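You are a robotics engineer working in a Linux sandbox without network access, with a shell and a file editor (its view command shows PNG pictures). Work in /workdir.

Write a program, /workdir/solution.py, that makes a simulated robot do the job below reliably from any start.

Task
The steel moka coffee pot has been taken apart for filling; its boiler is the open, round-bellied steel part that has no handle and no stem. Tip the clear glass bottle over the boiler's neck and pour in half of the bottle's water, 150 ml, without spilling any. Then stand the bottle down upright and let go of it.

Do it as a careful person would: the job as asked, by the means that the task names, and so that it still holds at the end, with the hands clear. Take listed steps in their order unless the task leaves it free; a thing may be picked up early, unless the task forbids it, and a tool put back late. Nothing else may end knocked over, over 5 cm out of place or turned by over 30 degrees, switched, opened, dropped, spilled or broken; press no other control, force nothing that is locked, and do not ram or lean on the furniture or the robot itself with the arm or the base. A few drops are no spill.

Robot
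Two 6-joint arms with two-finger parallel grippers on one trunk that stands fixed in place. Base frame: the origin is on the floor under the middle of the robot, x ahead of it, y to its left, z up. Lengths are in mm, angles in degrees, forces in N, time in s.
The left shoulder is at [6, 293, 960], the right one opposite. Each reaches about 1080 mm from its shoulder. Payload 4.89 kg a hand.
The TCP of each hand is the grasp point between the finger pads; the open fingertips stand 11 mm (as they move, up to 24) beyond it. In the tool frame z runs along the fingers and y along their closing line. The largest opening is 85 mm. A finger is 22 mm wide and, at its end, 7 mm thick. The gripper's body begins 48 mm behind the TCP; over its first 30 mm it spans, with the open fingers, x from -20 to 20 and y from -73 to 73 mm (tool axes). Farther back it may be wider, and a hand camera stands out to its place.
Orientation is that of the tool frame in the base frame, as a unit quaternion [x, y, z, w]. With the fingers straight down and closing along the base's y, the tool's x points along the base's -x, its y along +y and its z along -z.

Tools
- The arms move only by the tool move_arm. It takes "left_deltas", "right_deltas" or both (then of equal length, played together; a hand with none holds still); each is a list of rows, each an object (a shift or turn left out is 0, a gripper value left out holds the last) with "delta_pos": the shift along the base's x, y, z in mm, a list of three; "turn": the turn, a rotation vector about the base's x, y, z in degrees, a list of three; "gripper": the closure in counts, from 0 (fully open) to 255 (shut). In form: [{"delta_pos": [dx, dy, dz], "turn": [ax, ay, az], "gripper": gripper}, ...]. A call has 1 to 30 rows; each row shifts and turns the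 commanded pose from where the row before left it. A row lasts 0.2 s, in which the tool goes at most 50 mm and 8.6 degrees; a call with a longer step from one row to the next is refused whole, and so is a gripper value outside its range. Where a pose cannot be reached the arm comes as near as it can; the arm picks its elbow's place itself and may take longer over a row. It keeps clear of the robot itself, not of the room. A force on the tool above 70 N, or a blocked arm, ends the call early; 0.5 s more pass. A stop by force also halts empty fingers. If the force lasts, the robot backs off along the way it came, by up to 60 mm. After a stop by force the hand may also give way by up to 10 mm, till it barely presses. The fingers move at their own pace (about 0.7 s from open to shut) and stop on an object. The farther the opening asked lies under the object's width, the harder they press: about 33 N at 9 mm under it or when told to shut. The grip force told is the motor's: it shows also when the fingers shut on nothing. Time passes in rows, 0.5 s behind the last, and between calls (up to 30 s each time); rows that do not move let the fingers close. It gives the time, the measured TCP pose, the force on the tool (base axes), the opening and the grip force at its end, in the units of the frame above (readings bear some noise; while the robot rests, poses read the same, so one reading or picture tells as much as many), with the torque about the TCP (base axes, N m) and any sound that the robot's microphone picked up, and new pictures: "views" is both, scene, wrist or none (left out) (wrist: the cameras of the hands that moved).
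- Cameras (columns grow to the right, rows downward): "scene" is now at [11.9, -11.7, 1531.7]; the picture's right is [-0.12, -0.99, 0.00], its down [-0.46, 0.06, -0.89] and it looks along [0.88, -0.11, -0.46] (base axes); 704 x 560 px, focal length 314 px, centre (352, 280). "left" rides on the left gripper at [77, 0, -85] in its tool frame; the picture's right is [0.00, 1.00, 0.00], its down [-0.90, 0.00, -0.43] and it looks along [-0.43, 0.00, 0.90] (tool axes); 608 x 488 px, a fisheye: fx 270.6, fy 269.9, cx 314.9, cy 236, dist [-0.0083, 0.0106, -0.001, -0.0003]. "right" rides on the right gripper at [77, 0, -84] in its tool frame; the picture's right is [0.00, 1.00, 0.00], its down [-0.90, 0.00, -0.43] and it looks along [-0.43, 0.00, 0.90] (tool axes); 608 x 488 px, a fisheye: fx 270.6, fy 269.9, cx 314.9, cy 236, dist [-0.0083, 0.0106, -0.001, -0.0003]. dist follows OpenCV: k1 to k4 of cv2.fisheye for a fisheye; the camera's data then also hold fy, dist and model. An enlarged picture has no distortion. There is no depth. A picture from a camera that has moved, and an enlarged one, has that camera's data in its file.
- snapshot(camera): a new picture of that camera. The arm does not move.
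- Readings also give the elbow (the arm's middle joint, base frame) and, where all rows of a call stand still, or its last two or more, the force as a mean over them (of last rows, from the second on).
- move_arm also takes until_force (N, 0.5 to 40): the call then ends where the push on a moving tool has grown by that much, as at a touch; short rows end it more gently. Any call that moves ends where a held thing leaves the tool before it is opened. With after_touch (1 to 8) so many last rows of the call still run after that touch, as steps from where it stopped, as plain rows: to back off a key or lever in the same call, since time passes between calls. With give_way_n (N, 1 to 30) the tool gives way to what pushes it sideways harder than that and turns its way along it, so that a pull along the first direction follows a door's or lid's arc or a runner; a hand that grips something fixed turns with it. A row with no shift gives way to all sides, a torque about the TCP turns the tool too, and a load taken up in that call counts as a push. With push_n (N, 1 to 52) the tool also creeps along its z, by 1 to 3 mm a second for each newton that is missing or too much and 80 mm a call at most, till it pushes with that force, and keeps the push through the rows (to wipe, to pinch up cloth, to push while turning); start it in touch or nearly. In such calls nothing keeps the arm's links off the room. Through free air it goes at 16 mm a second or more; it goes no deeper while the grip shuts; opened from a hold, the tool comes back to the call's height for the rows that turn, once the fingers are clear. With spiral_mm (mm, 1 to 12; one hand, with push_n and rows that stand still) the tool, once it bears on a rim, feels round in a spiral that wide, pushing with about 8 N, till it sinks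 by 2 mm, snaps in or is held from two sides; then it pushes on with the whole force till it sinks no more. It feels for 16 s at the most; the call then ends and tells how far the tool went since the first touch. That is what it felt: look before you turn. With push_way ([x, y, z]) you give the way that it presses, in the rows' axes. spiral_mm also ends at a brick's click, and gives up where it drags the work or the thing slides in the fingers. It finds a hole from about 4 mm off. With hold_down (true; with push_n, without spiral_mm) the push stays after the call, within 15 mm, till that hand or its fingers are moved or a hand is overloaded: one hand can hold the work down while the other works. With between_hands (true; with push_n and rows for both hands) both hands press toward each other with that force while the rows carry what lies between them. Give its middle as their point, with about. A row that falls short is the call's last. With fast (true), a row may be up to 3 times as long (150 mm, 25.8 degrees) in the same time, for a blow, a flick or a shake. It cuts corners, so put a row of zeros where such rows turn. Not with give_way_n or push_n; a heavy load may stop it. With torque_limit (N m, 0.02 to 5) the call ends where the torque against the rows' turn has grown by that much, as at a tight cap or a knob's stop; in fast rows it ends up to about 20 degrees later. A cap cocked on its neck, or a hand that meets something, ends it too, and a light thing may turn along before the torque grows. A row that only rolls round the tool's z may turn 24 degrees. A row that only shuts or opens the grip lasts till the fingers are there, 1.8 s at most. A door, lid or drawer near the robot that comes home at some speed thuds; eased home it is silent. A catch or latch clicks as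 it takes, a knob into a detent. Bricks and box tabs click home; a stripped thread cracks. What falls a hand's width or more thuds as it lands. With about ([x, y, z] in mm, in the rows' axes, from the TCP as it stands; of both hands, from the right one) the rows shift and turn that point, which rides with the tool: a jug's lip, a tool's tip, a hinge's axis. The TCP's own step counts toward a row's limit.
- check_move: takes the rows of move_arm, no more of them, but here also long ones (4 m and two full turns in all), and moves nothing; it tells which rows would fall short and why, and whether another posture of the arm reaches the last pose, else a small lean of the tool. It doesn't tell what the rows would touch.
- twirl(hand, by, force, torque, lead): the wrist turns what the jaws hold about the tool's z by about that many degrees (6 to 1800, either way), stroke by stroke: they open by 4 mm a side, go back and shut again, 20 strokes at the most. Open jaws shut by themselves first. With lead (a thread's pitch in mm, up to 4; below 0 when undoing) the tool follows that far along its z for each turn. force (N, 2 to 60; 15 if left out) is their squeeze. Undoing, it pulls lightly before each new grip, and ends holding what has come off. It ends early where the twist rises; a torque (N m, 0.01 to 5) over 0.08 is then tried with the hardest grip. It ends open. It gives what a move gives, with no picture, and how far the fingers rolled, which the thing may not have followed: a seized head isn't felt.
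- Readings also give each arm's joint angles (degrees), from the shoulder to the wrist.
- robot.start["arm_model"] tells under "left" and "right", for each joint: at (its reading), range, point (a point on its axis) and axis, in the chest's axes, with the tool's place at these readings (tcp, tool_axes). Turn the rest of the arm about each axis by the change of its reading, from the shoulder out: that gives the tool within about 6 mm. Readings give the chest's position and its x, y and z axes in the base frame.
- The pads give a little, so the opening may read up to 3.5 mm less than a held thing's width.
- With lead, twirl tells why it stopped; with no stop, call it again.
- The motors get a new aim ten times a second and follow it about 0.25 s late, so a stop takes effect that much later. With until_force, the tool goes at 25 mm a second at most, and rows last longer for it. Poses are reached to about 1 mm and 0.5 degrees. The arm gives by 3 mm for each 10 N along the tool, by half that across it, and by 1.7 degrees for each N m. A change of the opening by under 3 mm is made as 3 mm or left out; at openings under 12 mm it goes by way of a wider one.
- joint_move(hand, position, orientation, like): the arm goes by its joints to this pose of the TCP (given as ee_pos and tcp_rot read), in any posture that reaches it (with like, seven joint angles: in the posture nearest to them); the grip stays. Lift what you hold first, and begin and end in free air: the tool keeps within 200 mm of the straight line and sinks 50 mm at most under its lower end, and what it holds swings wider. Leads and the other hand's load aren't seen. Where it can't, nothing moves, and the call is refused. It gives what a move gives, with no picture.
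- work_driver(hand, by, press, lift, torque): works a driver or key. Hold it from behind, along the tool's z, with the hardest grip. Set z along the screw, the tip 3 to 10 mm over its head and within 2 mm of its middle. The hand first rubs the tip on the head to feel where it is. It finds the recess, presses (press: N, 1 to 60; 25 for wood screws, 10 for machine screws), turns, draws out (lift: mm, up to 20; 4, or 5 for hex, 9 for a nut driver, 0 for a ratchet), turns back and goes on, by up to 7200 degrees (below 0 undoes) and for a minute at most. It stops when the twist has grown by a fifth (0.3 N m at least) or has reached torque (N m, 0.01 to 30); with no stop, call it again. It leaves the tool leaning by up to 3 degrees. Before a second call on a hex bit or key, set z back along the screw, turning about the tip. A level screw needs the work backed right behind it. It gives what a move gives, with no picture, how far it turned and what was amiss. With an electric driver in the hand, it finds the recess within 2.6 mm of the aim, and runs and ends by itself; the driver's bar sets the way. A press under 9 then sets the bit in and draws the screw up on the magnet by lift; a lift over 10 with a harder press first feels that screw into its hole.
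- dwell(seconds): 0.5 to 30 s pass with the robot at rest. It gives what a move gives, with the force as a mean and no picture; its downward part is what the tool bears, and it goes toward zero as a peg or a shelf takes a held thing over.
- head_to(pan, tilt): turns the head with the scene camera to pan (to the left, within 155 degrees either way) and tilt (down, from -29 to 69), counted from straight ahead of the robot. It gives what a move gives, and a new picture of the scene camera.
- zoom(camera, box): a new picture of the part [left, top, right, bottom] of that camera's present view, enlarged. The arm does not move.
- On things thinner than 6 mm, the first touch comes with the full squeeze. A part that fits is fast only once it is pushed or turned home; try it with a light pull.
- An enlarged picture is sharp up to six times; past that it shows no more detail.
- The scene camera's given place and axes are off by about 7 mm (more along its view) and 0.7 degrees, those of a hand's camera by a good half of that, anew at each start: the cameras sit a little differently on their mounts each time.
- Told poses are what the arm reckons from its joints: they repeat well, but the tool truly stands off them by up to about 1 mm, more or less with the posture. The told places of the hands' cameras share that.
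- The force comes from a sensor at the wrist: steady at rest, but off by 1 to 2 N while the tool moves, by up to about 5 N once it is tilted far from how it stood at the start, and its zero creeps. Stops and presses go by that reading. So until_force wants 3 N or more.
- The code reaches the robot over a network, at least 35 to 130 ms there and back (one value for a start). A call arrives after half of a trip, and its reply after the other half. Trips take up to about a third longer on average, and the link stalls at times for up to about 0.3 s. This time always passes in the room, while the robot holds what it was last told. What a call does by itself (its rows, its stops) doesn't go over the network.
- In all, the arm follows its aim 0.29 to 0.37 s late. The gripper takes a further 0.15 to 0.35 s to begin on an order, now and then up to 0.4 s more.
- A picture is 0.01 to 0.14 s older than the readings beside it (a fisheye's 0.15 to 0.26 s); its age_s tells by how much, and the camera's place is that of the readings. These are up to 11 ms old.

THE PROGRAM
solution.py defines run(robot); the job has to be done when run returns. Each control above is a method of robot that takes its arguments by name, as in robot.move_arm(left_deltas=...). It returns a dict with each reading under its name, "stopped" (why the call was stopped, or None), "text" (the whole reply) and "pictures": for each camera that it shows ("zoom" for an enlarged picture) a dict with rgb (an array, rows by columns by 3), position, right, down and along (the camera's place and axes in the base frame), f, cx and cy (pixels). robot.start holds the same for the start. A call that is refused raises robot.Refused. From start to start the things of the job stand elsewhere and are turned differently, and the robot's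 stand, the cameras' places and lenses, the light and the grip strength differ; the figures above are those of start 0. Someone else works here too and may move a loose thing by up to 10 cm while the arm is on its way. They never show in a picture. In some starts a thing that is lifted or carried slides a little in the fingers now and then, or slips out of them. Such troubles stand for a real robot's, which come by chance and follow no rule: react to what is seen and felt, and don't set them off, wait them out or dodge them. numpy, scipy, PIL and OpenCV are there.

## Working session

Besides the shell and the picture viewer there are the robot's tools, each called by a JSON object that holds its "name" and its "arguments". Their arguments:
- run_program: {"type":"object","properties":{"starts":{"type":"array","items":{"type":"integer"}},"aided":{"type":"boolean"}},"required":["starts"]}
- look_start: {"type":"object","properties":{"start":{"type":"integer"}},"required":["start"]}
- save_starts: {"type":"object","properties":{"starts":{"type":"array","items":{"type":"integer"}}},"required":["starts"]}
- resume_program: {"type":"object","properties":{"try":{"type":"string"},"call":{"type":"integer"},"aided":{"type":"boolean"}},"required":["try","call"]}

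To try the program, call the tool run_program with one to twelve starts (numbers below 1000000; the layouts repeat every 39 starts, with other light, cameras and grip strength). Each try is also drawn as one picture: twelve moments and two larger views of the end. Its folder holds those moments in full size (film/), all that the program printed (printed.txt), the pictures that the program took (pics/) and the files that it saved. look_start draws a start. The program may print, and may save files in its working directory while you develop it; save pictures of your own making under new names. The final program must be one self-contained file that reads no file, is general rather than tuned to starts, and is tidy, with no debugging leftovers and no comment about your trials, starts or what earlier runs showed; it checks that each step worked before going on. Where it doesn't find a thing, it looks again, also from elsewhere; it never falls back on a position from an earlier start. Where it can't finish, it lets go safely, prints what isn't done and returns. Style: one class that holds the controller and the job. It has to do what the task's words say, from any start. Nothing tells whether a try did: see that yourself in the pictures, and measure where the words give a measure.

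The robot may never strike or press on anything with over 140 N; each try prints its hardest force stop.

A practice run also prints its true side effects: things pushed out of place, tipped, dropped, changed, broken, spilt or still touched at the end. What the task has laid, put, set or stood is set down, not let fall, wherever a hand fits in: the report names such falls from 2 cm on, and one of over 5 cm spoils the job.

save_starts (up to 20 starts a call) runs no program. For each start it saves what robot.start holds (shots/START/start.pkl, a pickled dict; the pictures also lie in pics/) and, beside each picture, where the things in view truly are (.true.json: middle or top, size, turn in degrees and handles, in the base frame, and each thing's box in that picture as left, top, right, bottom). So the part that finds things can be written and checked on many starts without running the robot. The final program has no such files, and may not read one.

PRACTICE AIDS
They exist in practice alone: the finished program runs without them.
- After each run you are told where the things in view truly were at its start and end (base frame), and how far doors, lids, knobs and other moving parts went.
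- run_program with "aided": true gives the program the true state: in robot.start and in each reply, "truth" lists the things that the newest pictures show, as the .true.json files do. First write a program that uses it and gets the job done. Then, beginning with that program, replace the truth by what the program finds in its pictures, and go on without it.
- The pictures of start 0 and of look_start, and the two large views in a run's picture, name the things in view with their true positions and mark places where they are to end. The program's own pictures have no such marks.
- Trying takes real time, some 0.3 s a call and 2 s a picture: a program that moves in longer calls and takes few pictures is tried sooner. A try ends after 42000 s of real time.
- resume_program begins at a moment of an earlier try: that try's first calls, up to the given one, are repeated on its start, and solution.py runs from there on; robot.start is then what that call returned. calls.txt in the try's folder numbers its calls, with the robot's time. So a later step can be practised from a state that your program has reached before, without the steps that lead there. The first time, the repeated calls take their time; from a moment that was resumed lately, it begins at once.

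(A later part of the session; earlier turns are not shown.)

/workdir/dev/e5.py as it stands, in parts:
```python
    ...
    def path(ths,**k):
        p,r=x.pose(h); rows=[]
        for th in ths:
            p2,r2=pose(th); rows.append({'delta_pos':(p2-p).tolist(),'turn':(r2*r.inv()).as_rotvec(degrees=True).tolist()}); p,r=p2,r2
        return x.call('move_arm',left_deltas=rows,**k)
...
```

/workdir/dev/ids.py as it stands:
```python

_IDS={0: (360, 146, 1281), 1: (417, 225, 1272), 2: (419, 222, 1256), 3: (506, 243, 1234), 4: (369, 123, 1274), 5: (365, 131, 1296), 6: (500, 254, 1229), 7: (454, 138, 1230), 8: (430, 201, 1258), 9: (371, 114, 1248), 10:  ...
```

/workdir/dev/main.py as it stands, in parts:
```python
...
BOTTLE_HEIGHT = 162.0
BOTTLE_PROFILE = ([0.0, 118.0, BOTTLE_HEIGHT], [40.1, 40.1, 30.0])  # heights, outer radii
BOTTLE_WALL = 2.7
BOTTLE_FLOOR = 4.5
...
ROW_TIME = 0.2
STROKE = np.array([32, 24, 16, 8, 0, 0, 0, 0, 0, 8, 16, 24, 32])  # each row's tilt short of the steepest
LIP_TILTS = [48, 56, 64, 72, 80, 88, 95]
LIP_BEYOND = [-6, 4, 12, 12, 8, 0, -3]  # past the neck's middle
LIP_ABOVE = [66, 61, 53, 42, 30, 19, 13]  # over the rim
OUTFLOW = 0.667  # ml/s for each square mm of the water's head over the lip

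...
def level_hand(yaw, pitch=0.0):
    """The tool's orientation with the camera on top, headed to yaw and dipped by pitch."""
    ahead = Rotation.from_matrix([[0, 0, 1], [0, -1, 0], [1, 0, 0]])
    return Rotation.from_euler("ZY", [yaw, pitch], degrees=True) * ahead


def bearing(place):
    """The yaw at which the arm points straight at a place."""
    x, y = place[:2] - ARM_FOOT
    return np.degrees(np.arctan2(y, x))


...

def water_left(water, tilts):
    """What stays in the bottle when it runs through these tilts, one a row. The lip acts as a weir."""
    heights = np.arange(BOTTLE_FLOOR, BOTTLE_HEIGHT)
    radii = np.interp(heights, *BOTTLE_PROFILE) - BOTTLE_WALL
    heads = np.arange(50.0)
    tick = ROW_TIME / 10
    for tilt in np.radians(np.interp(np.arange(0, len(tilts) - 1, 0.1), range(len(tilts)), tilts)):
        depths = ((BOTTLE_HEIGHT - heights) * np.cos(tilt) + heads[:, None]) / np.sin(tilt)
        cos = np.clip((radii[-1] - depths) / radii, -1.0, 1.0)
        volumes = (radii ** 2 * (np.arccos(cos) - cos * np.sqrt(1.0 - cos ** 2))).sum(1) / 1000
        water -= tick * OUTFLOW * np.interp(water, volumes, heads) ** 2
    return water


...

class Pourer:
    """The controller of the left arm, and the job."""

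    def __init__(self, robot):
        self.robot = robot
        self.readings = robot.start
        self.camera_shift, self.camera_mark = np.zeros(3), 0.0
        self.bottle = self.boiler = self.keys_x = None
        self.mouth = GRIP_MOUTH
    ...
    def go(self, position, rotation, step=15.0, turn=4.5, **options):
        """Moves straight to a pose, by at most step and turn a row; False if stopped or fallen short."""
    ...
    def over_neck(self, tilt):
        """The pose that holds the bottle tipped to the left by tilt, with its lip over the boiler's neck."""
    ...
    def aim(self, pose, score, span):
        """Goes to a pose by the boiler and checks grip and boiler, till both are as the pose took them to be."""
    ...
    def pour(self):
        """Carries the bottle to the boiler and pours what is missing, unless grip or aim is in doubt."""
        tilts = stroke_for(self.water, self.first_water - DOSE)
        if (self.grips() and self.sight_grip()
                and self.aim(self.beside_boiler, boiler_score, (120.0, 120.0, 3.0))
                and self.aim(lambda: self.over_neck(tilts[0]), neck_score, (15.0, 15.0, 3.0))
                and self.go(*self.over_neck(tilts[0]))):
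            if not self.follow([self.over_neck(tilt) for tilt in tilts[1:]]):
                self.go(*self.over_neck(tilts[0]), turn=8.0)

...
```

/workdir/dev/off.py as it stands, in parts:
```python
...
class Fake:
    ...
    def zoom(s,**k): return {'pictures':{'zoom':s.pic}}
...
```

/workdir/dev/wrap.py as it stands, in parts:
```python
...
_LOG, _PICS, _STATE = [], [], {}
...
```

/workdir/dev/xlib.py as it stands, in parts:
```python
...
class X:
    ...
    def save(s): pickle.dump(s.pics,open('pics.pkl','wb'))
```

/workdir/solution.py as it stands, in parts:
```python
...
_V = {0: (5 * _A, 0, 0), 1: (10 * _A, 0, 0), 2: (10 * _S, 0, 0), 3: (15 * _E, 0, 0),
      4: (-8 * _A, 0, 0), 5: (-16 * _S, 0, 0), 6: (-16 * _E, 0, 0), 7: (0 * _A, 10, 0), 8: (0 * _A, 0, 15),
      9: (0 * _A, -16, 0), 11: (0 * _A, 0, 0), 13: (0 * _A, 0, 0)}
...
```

View /tmp/v/a.png

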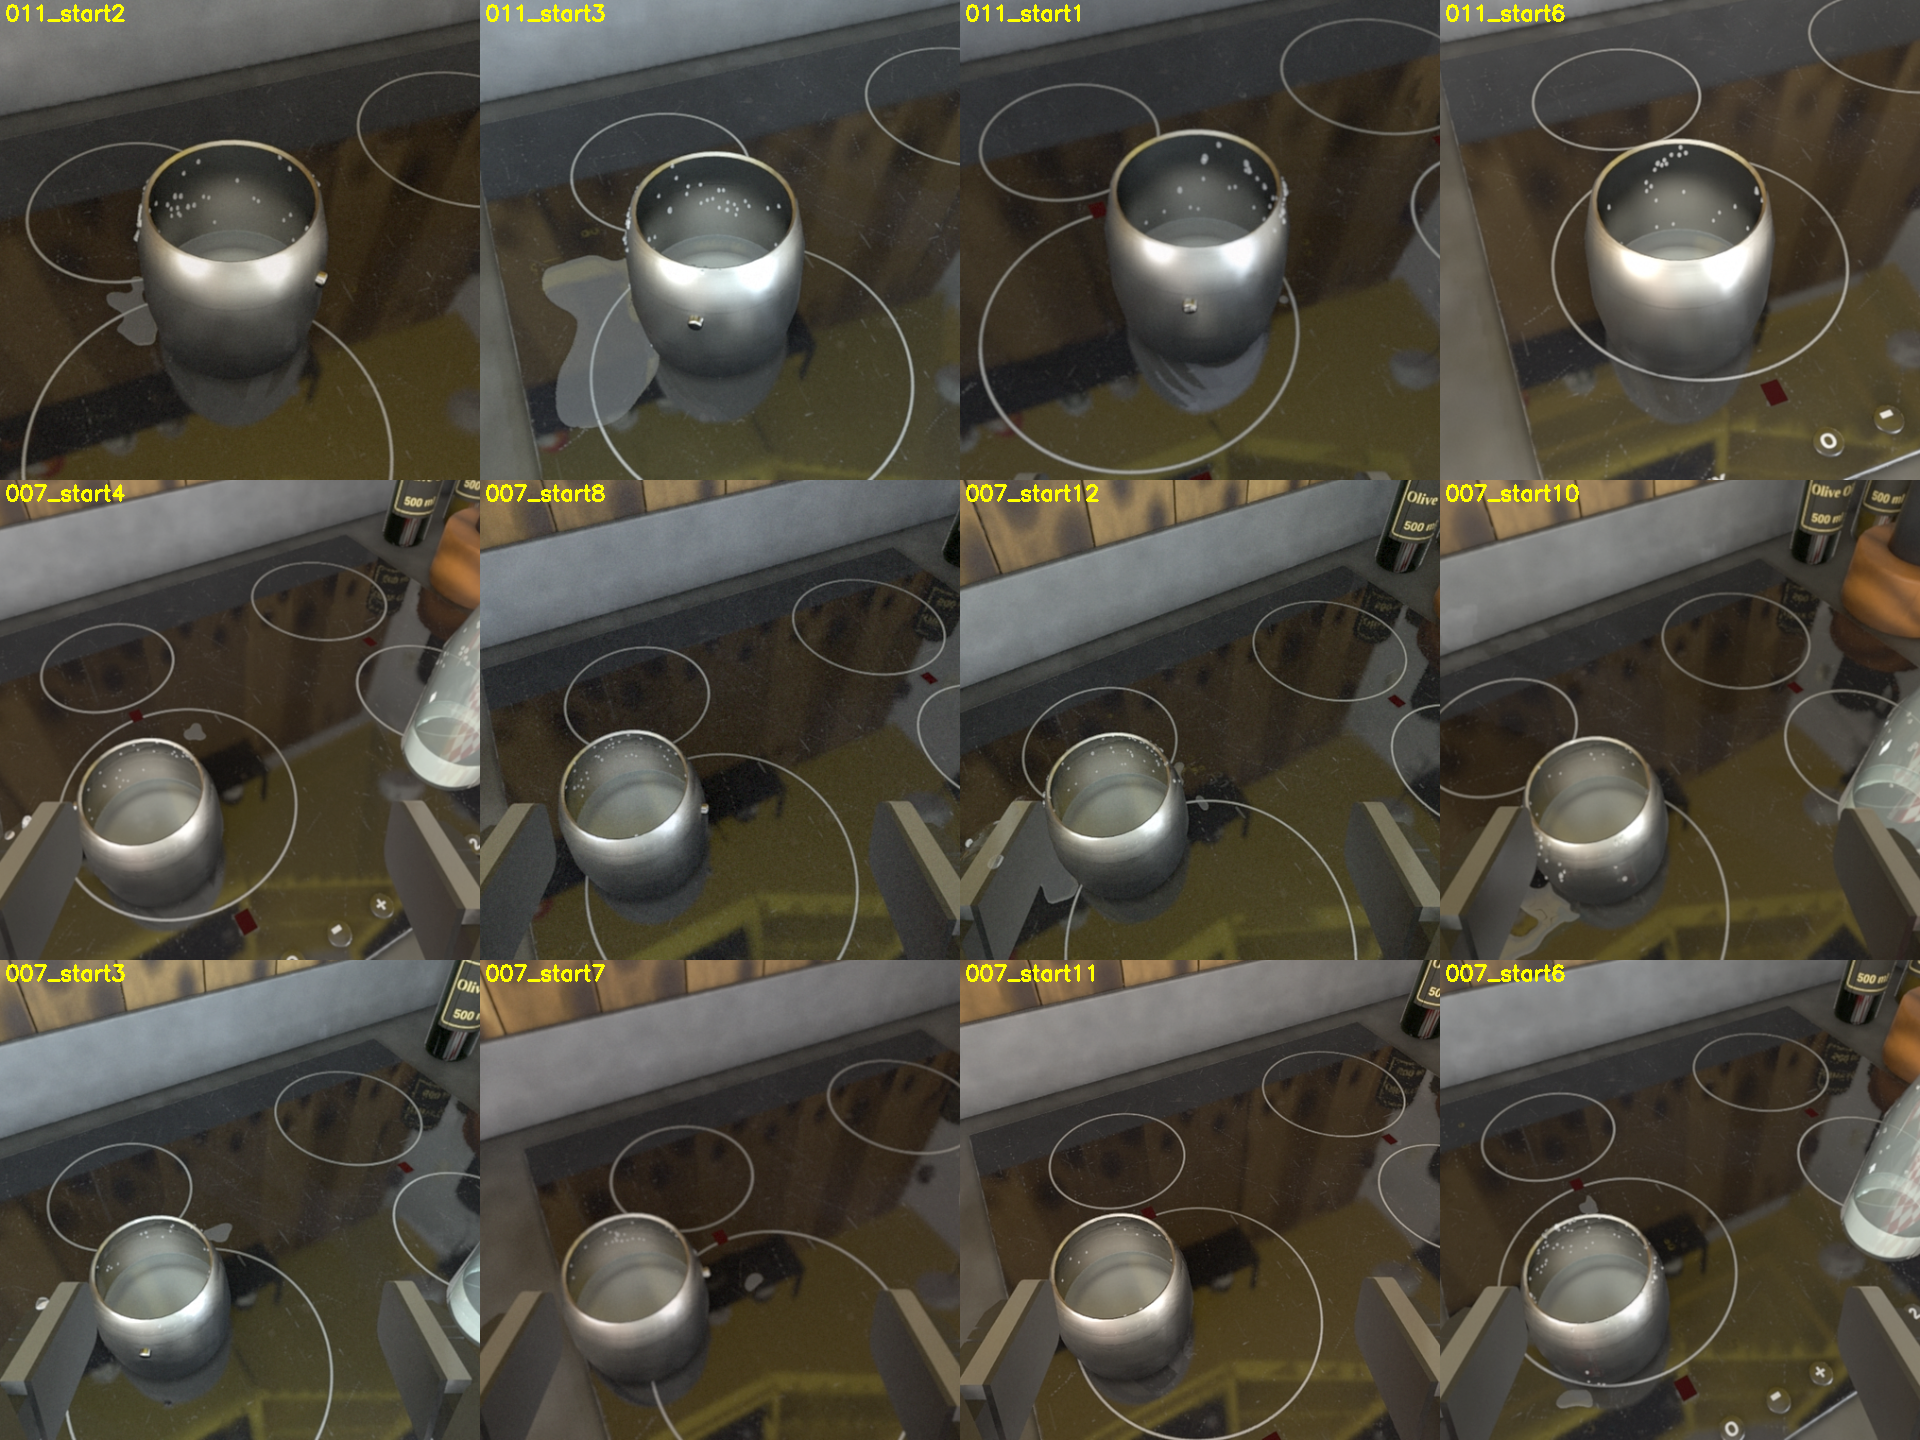

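```bash
cd /workdir/dev; cat > hobs.py <<'EOF'
import sys,cv2,glob,numpy as np
from PIL import Image
def last(run): return np.array(Image.open(sorted(glob.glob(f'/workdir/runs/{run}/pics/*zoom.png'))[-1]).convert('RGB'))
rs=sys.argv[1:]
t=[cv2.putText(cv2.resize(last(r)[130:590,20:600],(464,368)),r,(5,20),0,.7,(255,255,0),2) for r in rs]
while len(t)%4: t.append(t[0]*0)
im=np.vstack([np.hstack(t[i:i+4]) for i in range(0,len(t),4)])
Image.fromarray(np.clip(255*(im/255.)**.75,0,255).astype('uint8')).save('/tmp/v/a.png')
EOF
python hobs.py 011_start{0,4,5,7,8,9,11,13}; cd ../runs; for k in 1 2 3 8 9; do echo == $k; grep -n -B1 -A1 "^> aim" 011_start$k/log.txt | grep -c aim; awk '/^> aim/{n++} n==2' 011_start$k/log.txt | head -12 | grep -v '^>' | cut -c1-120; done
```

```text
== 1
2
    22 move_arm n13 t36.3 p[ 917.5   17.4 1016.9] w77.1 f[ 4.6 -3.1 -4.6] 
      fit held #10 [89.2 -1.2  1.  -0.9] 0.55 true [89.5 -0.8  2.2]
      fit neck #11 [955.3  92.4 895.2] 0.53 err [-1.7 -0.6 -0.8]
    25 move_arm n1 t38.2 p[ 914.2   17.5 1018.8] w77.1 f[ 4.5 -3.1 -3.9] 
    26 move_arm n12 t41.4 p[ 913.7   16.8 1018.2] w77.1 f[ 4.  -2.7 -3.7] 
      fit held #12 [89.2 -1.1  0.8 -0.9] 0.54 true [89.  -0.7  2.2]
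    28 move_arm n13 t45.7 p[ 844.9   -6.1 1007.9] w77.1 f[ 5.2 -3.5 -3.4] 
      fit held #13 [88.9 -0.6  1.2 -0.6] 0.52 true [89.1 -0.2  2.3]
    30 move_arm n1 t47.5 p[ 844.9   -6.3 1009.7] w77.1 f[ 4.8 -3.  -3.3] 
    31 move_arm n7 t49.7 p[ 853.1  -99.3 1010.1] w77.1 f[ 5.  -2.9 -3.3] 
== 2
2
    19 move_arm n13 t32.6 p[ 945.9   20.1 1022.6] w76.0 f[ 0.5  5.9 -6.6] 
      fit held #8 [84.7 -0.9 -1.2 -1.8] 0.55 true [86.2  0.6  1.4]
      fit neck #9 [981.1  91.2 893.4] 0.55 err [-0.9 -0.8 -2.6]
    22 move_arm n1 t34.5 p[ 943.9   17.4 1023.1] w76.0 f[ 1.8  6.2 -6.7] 
    23 move_arm n12 t37.6 p[ 944.5   17.3 1023.8] w76.0 f[ 1.3  6.3 -4.8] 
      fit held #10 [84.5 -0.4 -1.  -1.8] 0.53 true [86.1  0.4  1.9]
    25 move_arm n13 t41.7 p[ 872.6  -10.1 1010.9] w76.0 f[ 2.1  6.5 -5.3] 
      fit held #11 [84.5 -0.6 -1.4 -1.8] 0.54 true [86.1  0.2  1.7]
    27 move_arm n1 t43.4 p[ 872.6  -10.  1010.6] w76.0 f[ 2.3  6.6 -5. ] 
    28 move_arm n8 t45.7 p[ 799.3 -100.7 1011.4] w76.0 f[ 1.4  6.7 -5.6] 
== 3
2
    19 move_arm n13 t32.3 p[ 906.8   21.1 1016.6] w76.0 f[ 0.3 -3.2  0.3] 
      fit held #8 [83.5 -0.6 -0.6 -2.7] 0.52 true [83.5  1.2  2.9]
      fit neck #9 [946.9  94.2 894. ] 0.57 err [-1.1  0.2 -2. ]
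    22 move_arm n1 t34.2 p[ 908.9   21.9 1025.9] w76.0 f[ 0.  -3.2  0.3] 
    23 move_arm n12 t37.3 p[ 908.8   22.4 1026.4] w76.0 f[ 0.  -3.3  1.8] 
      fit held #10 [82.6  0.1  0.4 -2.4] 0.49 true [83.4  1.5  3. ]
    25 move_arm n13 t41.3 p[ 836.1   -4.5 1013.3] w76.0 f[ 0.2 -3.3  2. ] 
      fit held #11 [83.5  1.6  4.8  0. ] 0.51 true [84.7  0.9  3.7]
    27 move_arm n1 t43.0 p[ 836.1   -4.5 1013.4] w76.0 f[ 0.4 -3.5  1.7] 
    28 move_arm n10 t45.6 p[ 794.2 -147.  1013.2] w76.0 f[ 0.2 -3.2  1.8] 
== 8
2
    22 move_arm n13 t37.8 p[ 914.8   56.1 1017.7] w76.0 f[ 0.  -1.1 -8.5] 
      fit held #10 [88.5 -1.4  1.2 -0.9] 0.52 true [89.1  1.   1.7]
      fit neck #11 [952.  131.4 893.4] 0.52 err [-1.  -0.6 -2.6]
    25 move_arm n1 t39.8 p[ 913.7   55.  1018.2] w76.0 f[ 0.6 -0.9 -8.1] 
    26 move_arm n12 t42.9 p[ 913.6   55.5 1017.7] w76.0 f[ 0.5 -1.1 -6.7] 
      fit held #12 [88.3 -1.4  2.  -0.6] 0.53 true [88.4  0.3  2. ]
    28 move_arm n13 t47.1 p[ 843.9   28.  1007. ] w76.0 f[ 1.  -1.2 -6.7] 
      fit held #13 [88.  -0.6  1.4 -0.3] 0.50 true [90.   0.4  1.4]
    30 move_arm n1 t48.9 p[ 843.6   28.2 1009.2] w76.0 f[ 1.1 -0.9 -6.9] 
    31 move_arm n13 t52.2 p[ 803.1 -149.4 1009.9] w76.0 f[ 0.7 -0.9 -6.8] 
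== 9
2
    19 move_arm n13 t33.9 p[ 859.3   32.7 1024.6] w76.2 f[-1.8  0.5 -1.3] 
      fit held #8 [81.  -0.2 -3.4 -3.3] 0.52 true [80.8 -0.6  1.8]
      fit neck #9 [896.5 104.7 895.2] 0.59 err [-1.5 -0.3 -0.8]
    22 move_arm n1 t35.8 p[ 861.5   34.2 1031.1] w76.2 f[-2.3  0.4 -1.7] 
    23 move_arm n12 t39.0 p[ 861.2   33.3 1031.4] w76.2 f[-1.2  1.4  0.2] 
      fit held #10 [72.1  0.4 -3.2 -3.6] 0.49 true [72.8  0.2  2.4]
    25 move_arm n13 t43.0 p[ 788.8    4.9 1025.1] w76.2 f[-1.9  1.1  0. ] 
      fit held #11 [72.5  0.5 -4.2 -4.2] 0.54 true [72.9 -0.3  2.4]
    27 move_arm n1 t44.8 p[ 788.9    5.  1025.3] w76.2 f[-1.9  1.1  0.3] 
    28 move_arm n14 t48.3 p[ 804.8 -201.9 1024.7] w76.2 f[-1.8  1.1  0.7] 
```

View /tmp/v/a.png

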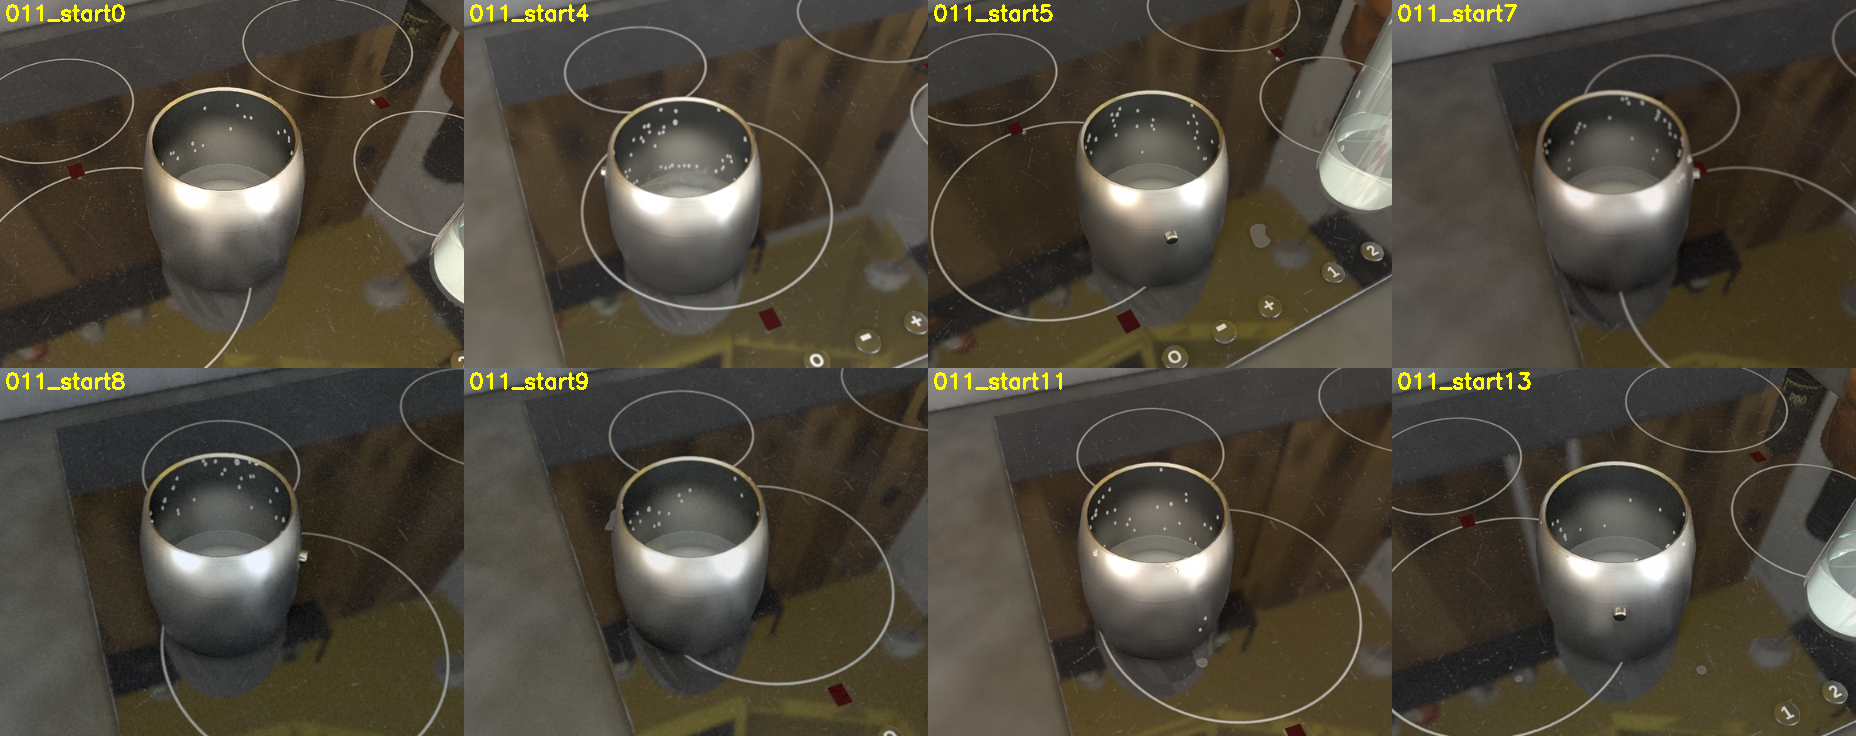

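```bash
cd /workdir/dev; cp main.py main_v1.py; python - <<'EOF'
s=open('main.py').read()
def rep(a,b):
    global s
    assert s.count(a)==1,(a,s.count(a))
    s=s.replace(a,b)
rep('''STROKE = np.array([32, 24, 16, 8, 0, 0, 0, 0, 0, 8, 16, 24, 32])  # each row's tilt short of the steepest
LIP_TILTS = [48, 56, 64, 72, 80, 88, 95]
LIP_BEYOND = [-6, 4, 12, 12, 8, 0, -3]  # past the neck's middle
LIP_ABOVE = [66, 61, 53, 42, 30, 19, 13]  # over the rim
''','''ROW_TURN = 8.3  # the briskest tipping, in degrees a row
AIM_TILT = 56.0
FLOW = 70.0  # ml/s
LIP_TILTS = [56, 64, 72, 80, 88, 95]
LIP_BEYOND = [0, 0, 0, 0, 0, 0]  # past the neck's middle
LIP_ABOVE = [61, 52, 41, 30, 19, 13]  # over the rim
''')
a=s.index('def water_left('); b=s.index('class Pourer')
s=s[:a]+'''def water_at(tilt, heads):
    """The water in the tipped bottle when its surface stands so high over the lip."""
    heights = np.arange(BOTTLE_FLOOR, BOTTLE_HEIGHT)
    radii = np.interp(heights, *BOTTLE_PROFILE) - BOTTLE_WALL
    tilt = np.radians(tilt)
    depths = ((BOTTLE_HEIGHT - heights) * np.cos(tilt) + np.expand_dims(heads, -1)) / np.sin(tilt)
    cos = np.clip((radii[-1] - depths) / radii, -1.0, 1.0)
    return (radii ** 2 * (np.arccos(cos) - cos * np.sqrt(1.0 - cos ** 2))).sum(-1) / 1000


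def water_left(water, tilts):
    """What stays in the bottle when it runs through these tilts, one a row. The lip acts as a weir."""
    heads = np.arange(30.0)
    for tilt in np.interp(np.arange(0, len(tilts) - 1, 0.1), range(len(tilts)), tilts):
        water -= 0.1 * ROW_TIME * OUTFLOW * np.interp(water, water_at(tilt, heads), heads) ** 2
    return water


def stroke_for(water, rest):
    """The tilts, one a row, that pour the water down to the rest in an even stream with a brisk start and end."""
    tilts = np.arange(100.0, AIM_TILT, -1.0)
    levels = np.linspace(water, rest, max(round((water - rest) / FLOW / ROW_TIME), 2))
    even = np.interp(levels, [water_at(tilt, np.sqrt(FLOW / OUTFLOW)) for tilt in tilts], tilts)

    def stroke(flowing):
        rise, fall = (np.arange(tilt - ROW_TURN, AIM_TILT, -ROW_TURN) for tilt in flowing[[0, -1]])
        return [AIM_TILT, *rise[::-1], *flowing, *fall, AIM_TILT]

    trims = np.linspace(3.0, -6.0, 7)
    return stroke(even + np.interp(rest, [water_left(water, stroke(even + trim)) for trim in trims], trims))


'''+s[b:]
rep('''self.aim(lambda: self.over_neck(tilts[0]), neck_score''','''self.aim(lambda: self.over_neck(AIM_TILT), neck_score''')
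rep('''                and self.go(*self.over_neck(tilts[0]))):''','''                and self.go(*self.over_neck(AIM_TILT))):''')
rep('''self.go(*self.over_neck(tilts[0]), turn=8.0)''','''self.go(*self.over_neck(AIM_TILT), turn=ROW_TURN)''')
open('main.py','w').write(s)
EOF
python - <<'EOF'
import main as M, numpy as np, time
np.set_printoptions(precision=1,suppress=True,linewidth=220)
for F in(100,70,40):
    M.FLOW=F
    for w,r in((303,153),(170,153)):
        t=time.time(); s=np.array(M.stroke_for(w,r)); print(F,s,round(M.water_left(w,s),1),'per deg',round(M.water_left(w,s)-M.water_left(w,s+1),1),'%.2fs'%(time.time()-t))
    k=M.OUTFLOW; s=M.stroke_for(303,153); M.OUTFLOW=k*1.1; print('k+10%',M.water_left(303,s)); M.OUTFLOW=k
EOF
cat > xflow.py <<'EOF'

def _which(robot):
    p = np.array(robot.start["left_ee_pos"])
    return min(_IDS, key=lambda k: np.linalg.norm(p - _IDS[k]))

_run0 = run


def run(robot):
    global FLOW, LIP_BEYOND
    k = _which(robot); FLOW, b = _V[k % len(_V)]; LIP_BEYOND = [min(b, 4)] + [b] * 5; print("layout", k, "flow", FLOW, "lip", b)
    _run0(robot)
    P = _STATE["job"]
    rot = level_hand(bearing(P.boiler), 55)
    P.go(P.boiler + [0, 0, 88] - rot.apply([-45, 0, 115]), rot, step=30, turn=7)
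    robot.zoom(camera="left", box=[190, 130, 440, 380])
EOF
(cat main.py wrap.py ids.py xflow.py; echo "_V=[(70.,0),(70.,-12),(40.,4),(40.,-8)]") > ../solution.py; python -c "
import sys; sys.path.insert(0,'/workdir'); import solution"
```

```text
100 [56.  63.9 72.2 80.5 81.8 83.1 84.4 85.7 87.1 88.5 89.9 81.6 73.3 65.  56.7 56. ] 153.0 per deg 14.2 0.08s
100 [56.  62.  70.3 78.6 86.9 88.  79.7 71.4 63.1 56. ] 153.2 per deg 5.5 0.05s
k+10% 147.6744982705365
70 [56.  62.8 71.1 79.4 80.3 81.2 82.1 83.  83.9 84.9 85.8 86.8 87.7 88.7 80.4 72.1 63.8 56. ] 153.0 per deg 14.6 0.08s
70 [56.  62.  70.3 78.6 86.9 88.  79.7 71.4 63.1 56. ] 153.2 per deg 5.5 0.04s
k+10% 148.28918408440623
40 [56.  61.2 69.5 77.8 78.3 78.8 79.3 79.8 80.3 80.8 81.3 81.8 82.3 82.8 83.3 83.9 84.4 84.9 85.4 86.  86.5 87.1 78.8 70.5 62.2 56. ] 153.0 per deg 15.2 0.12s
40 [56.  62.  70.3 78.6 86.9 88.  79.7 71.4 63.1 56. ] 153.2 per deg 5.5 0.04s
k+10% 149.3196170527619
```

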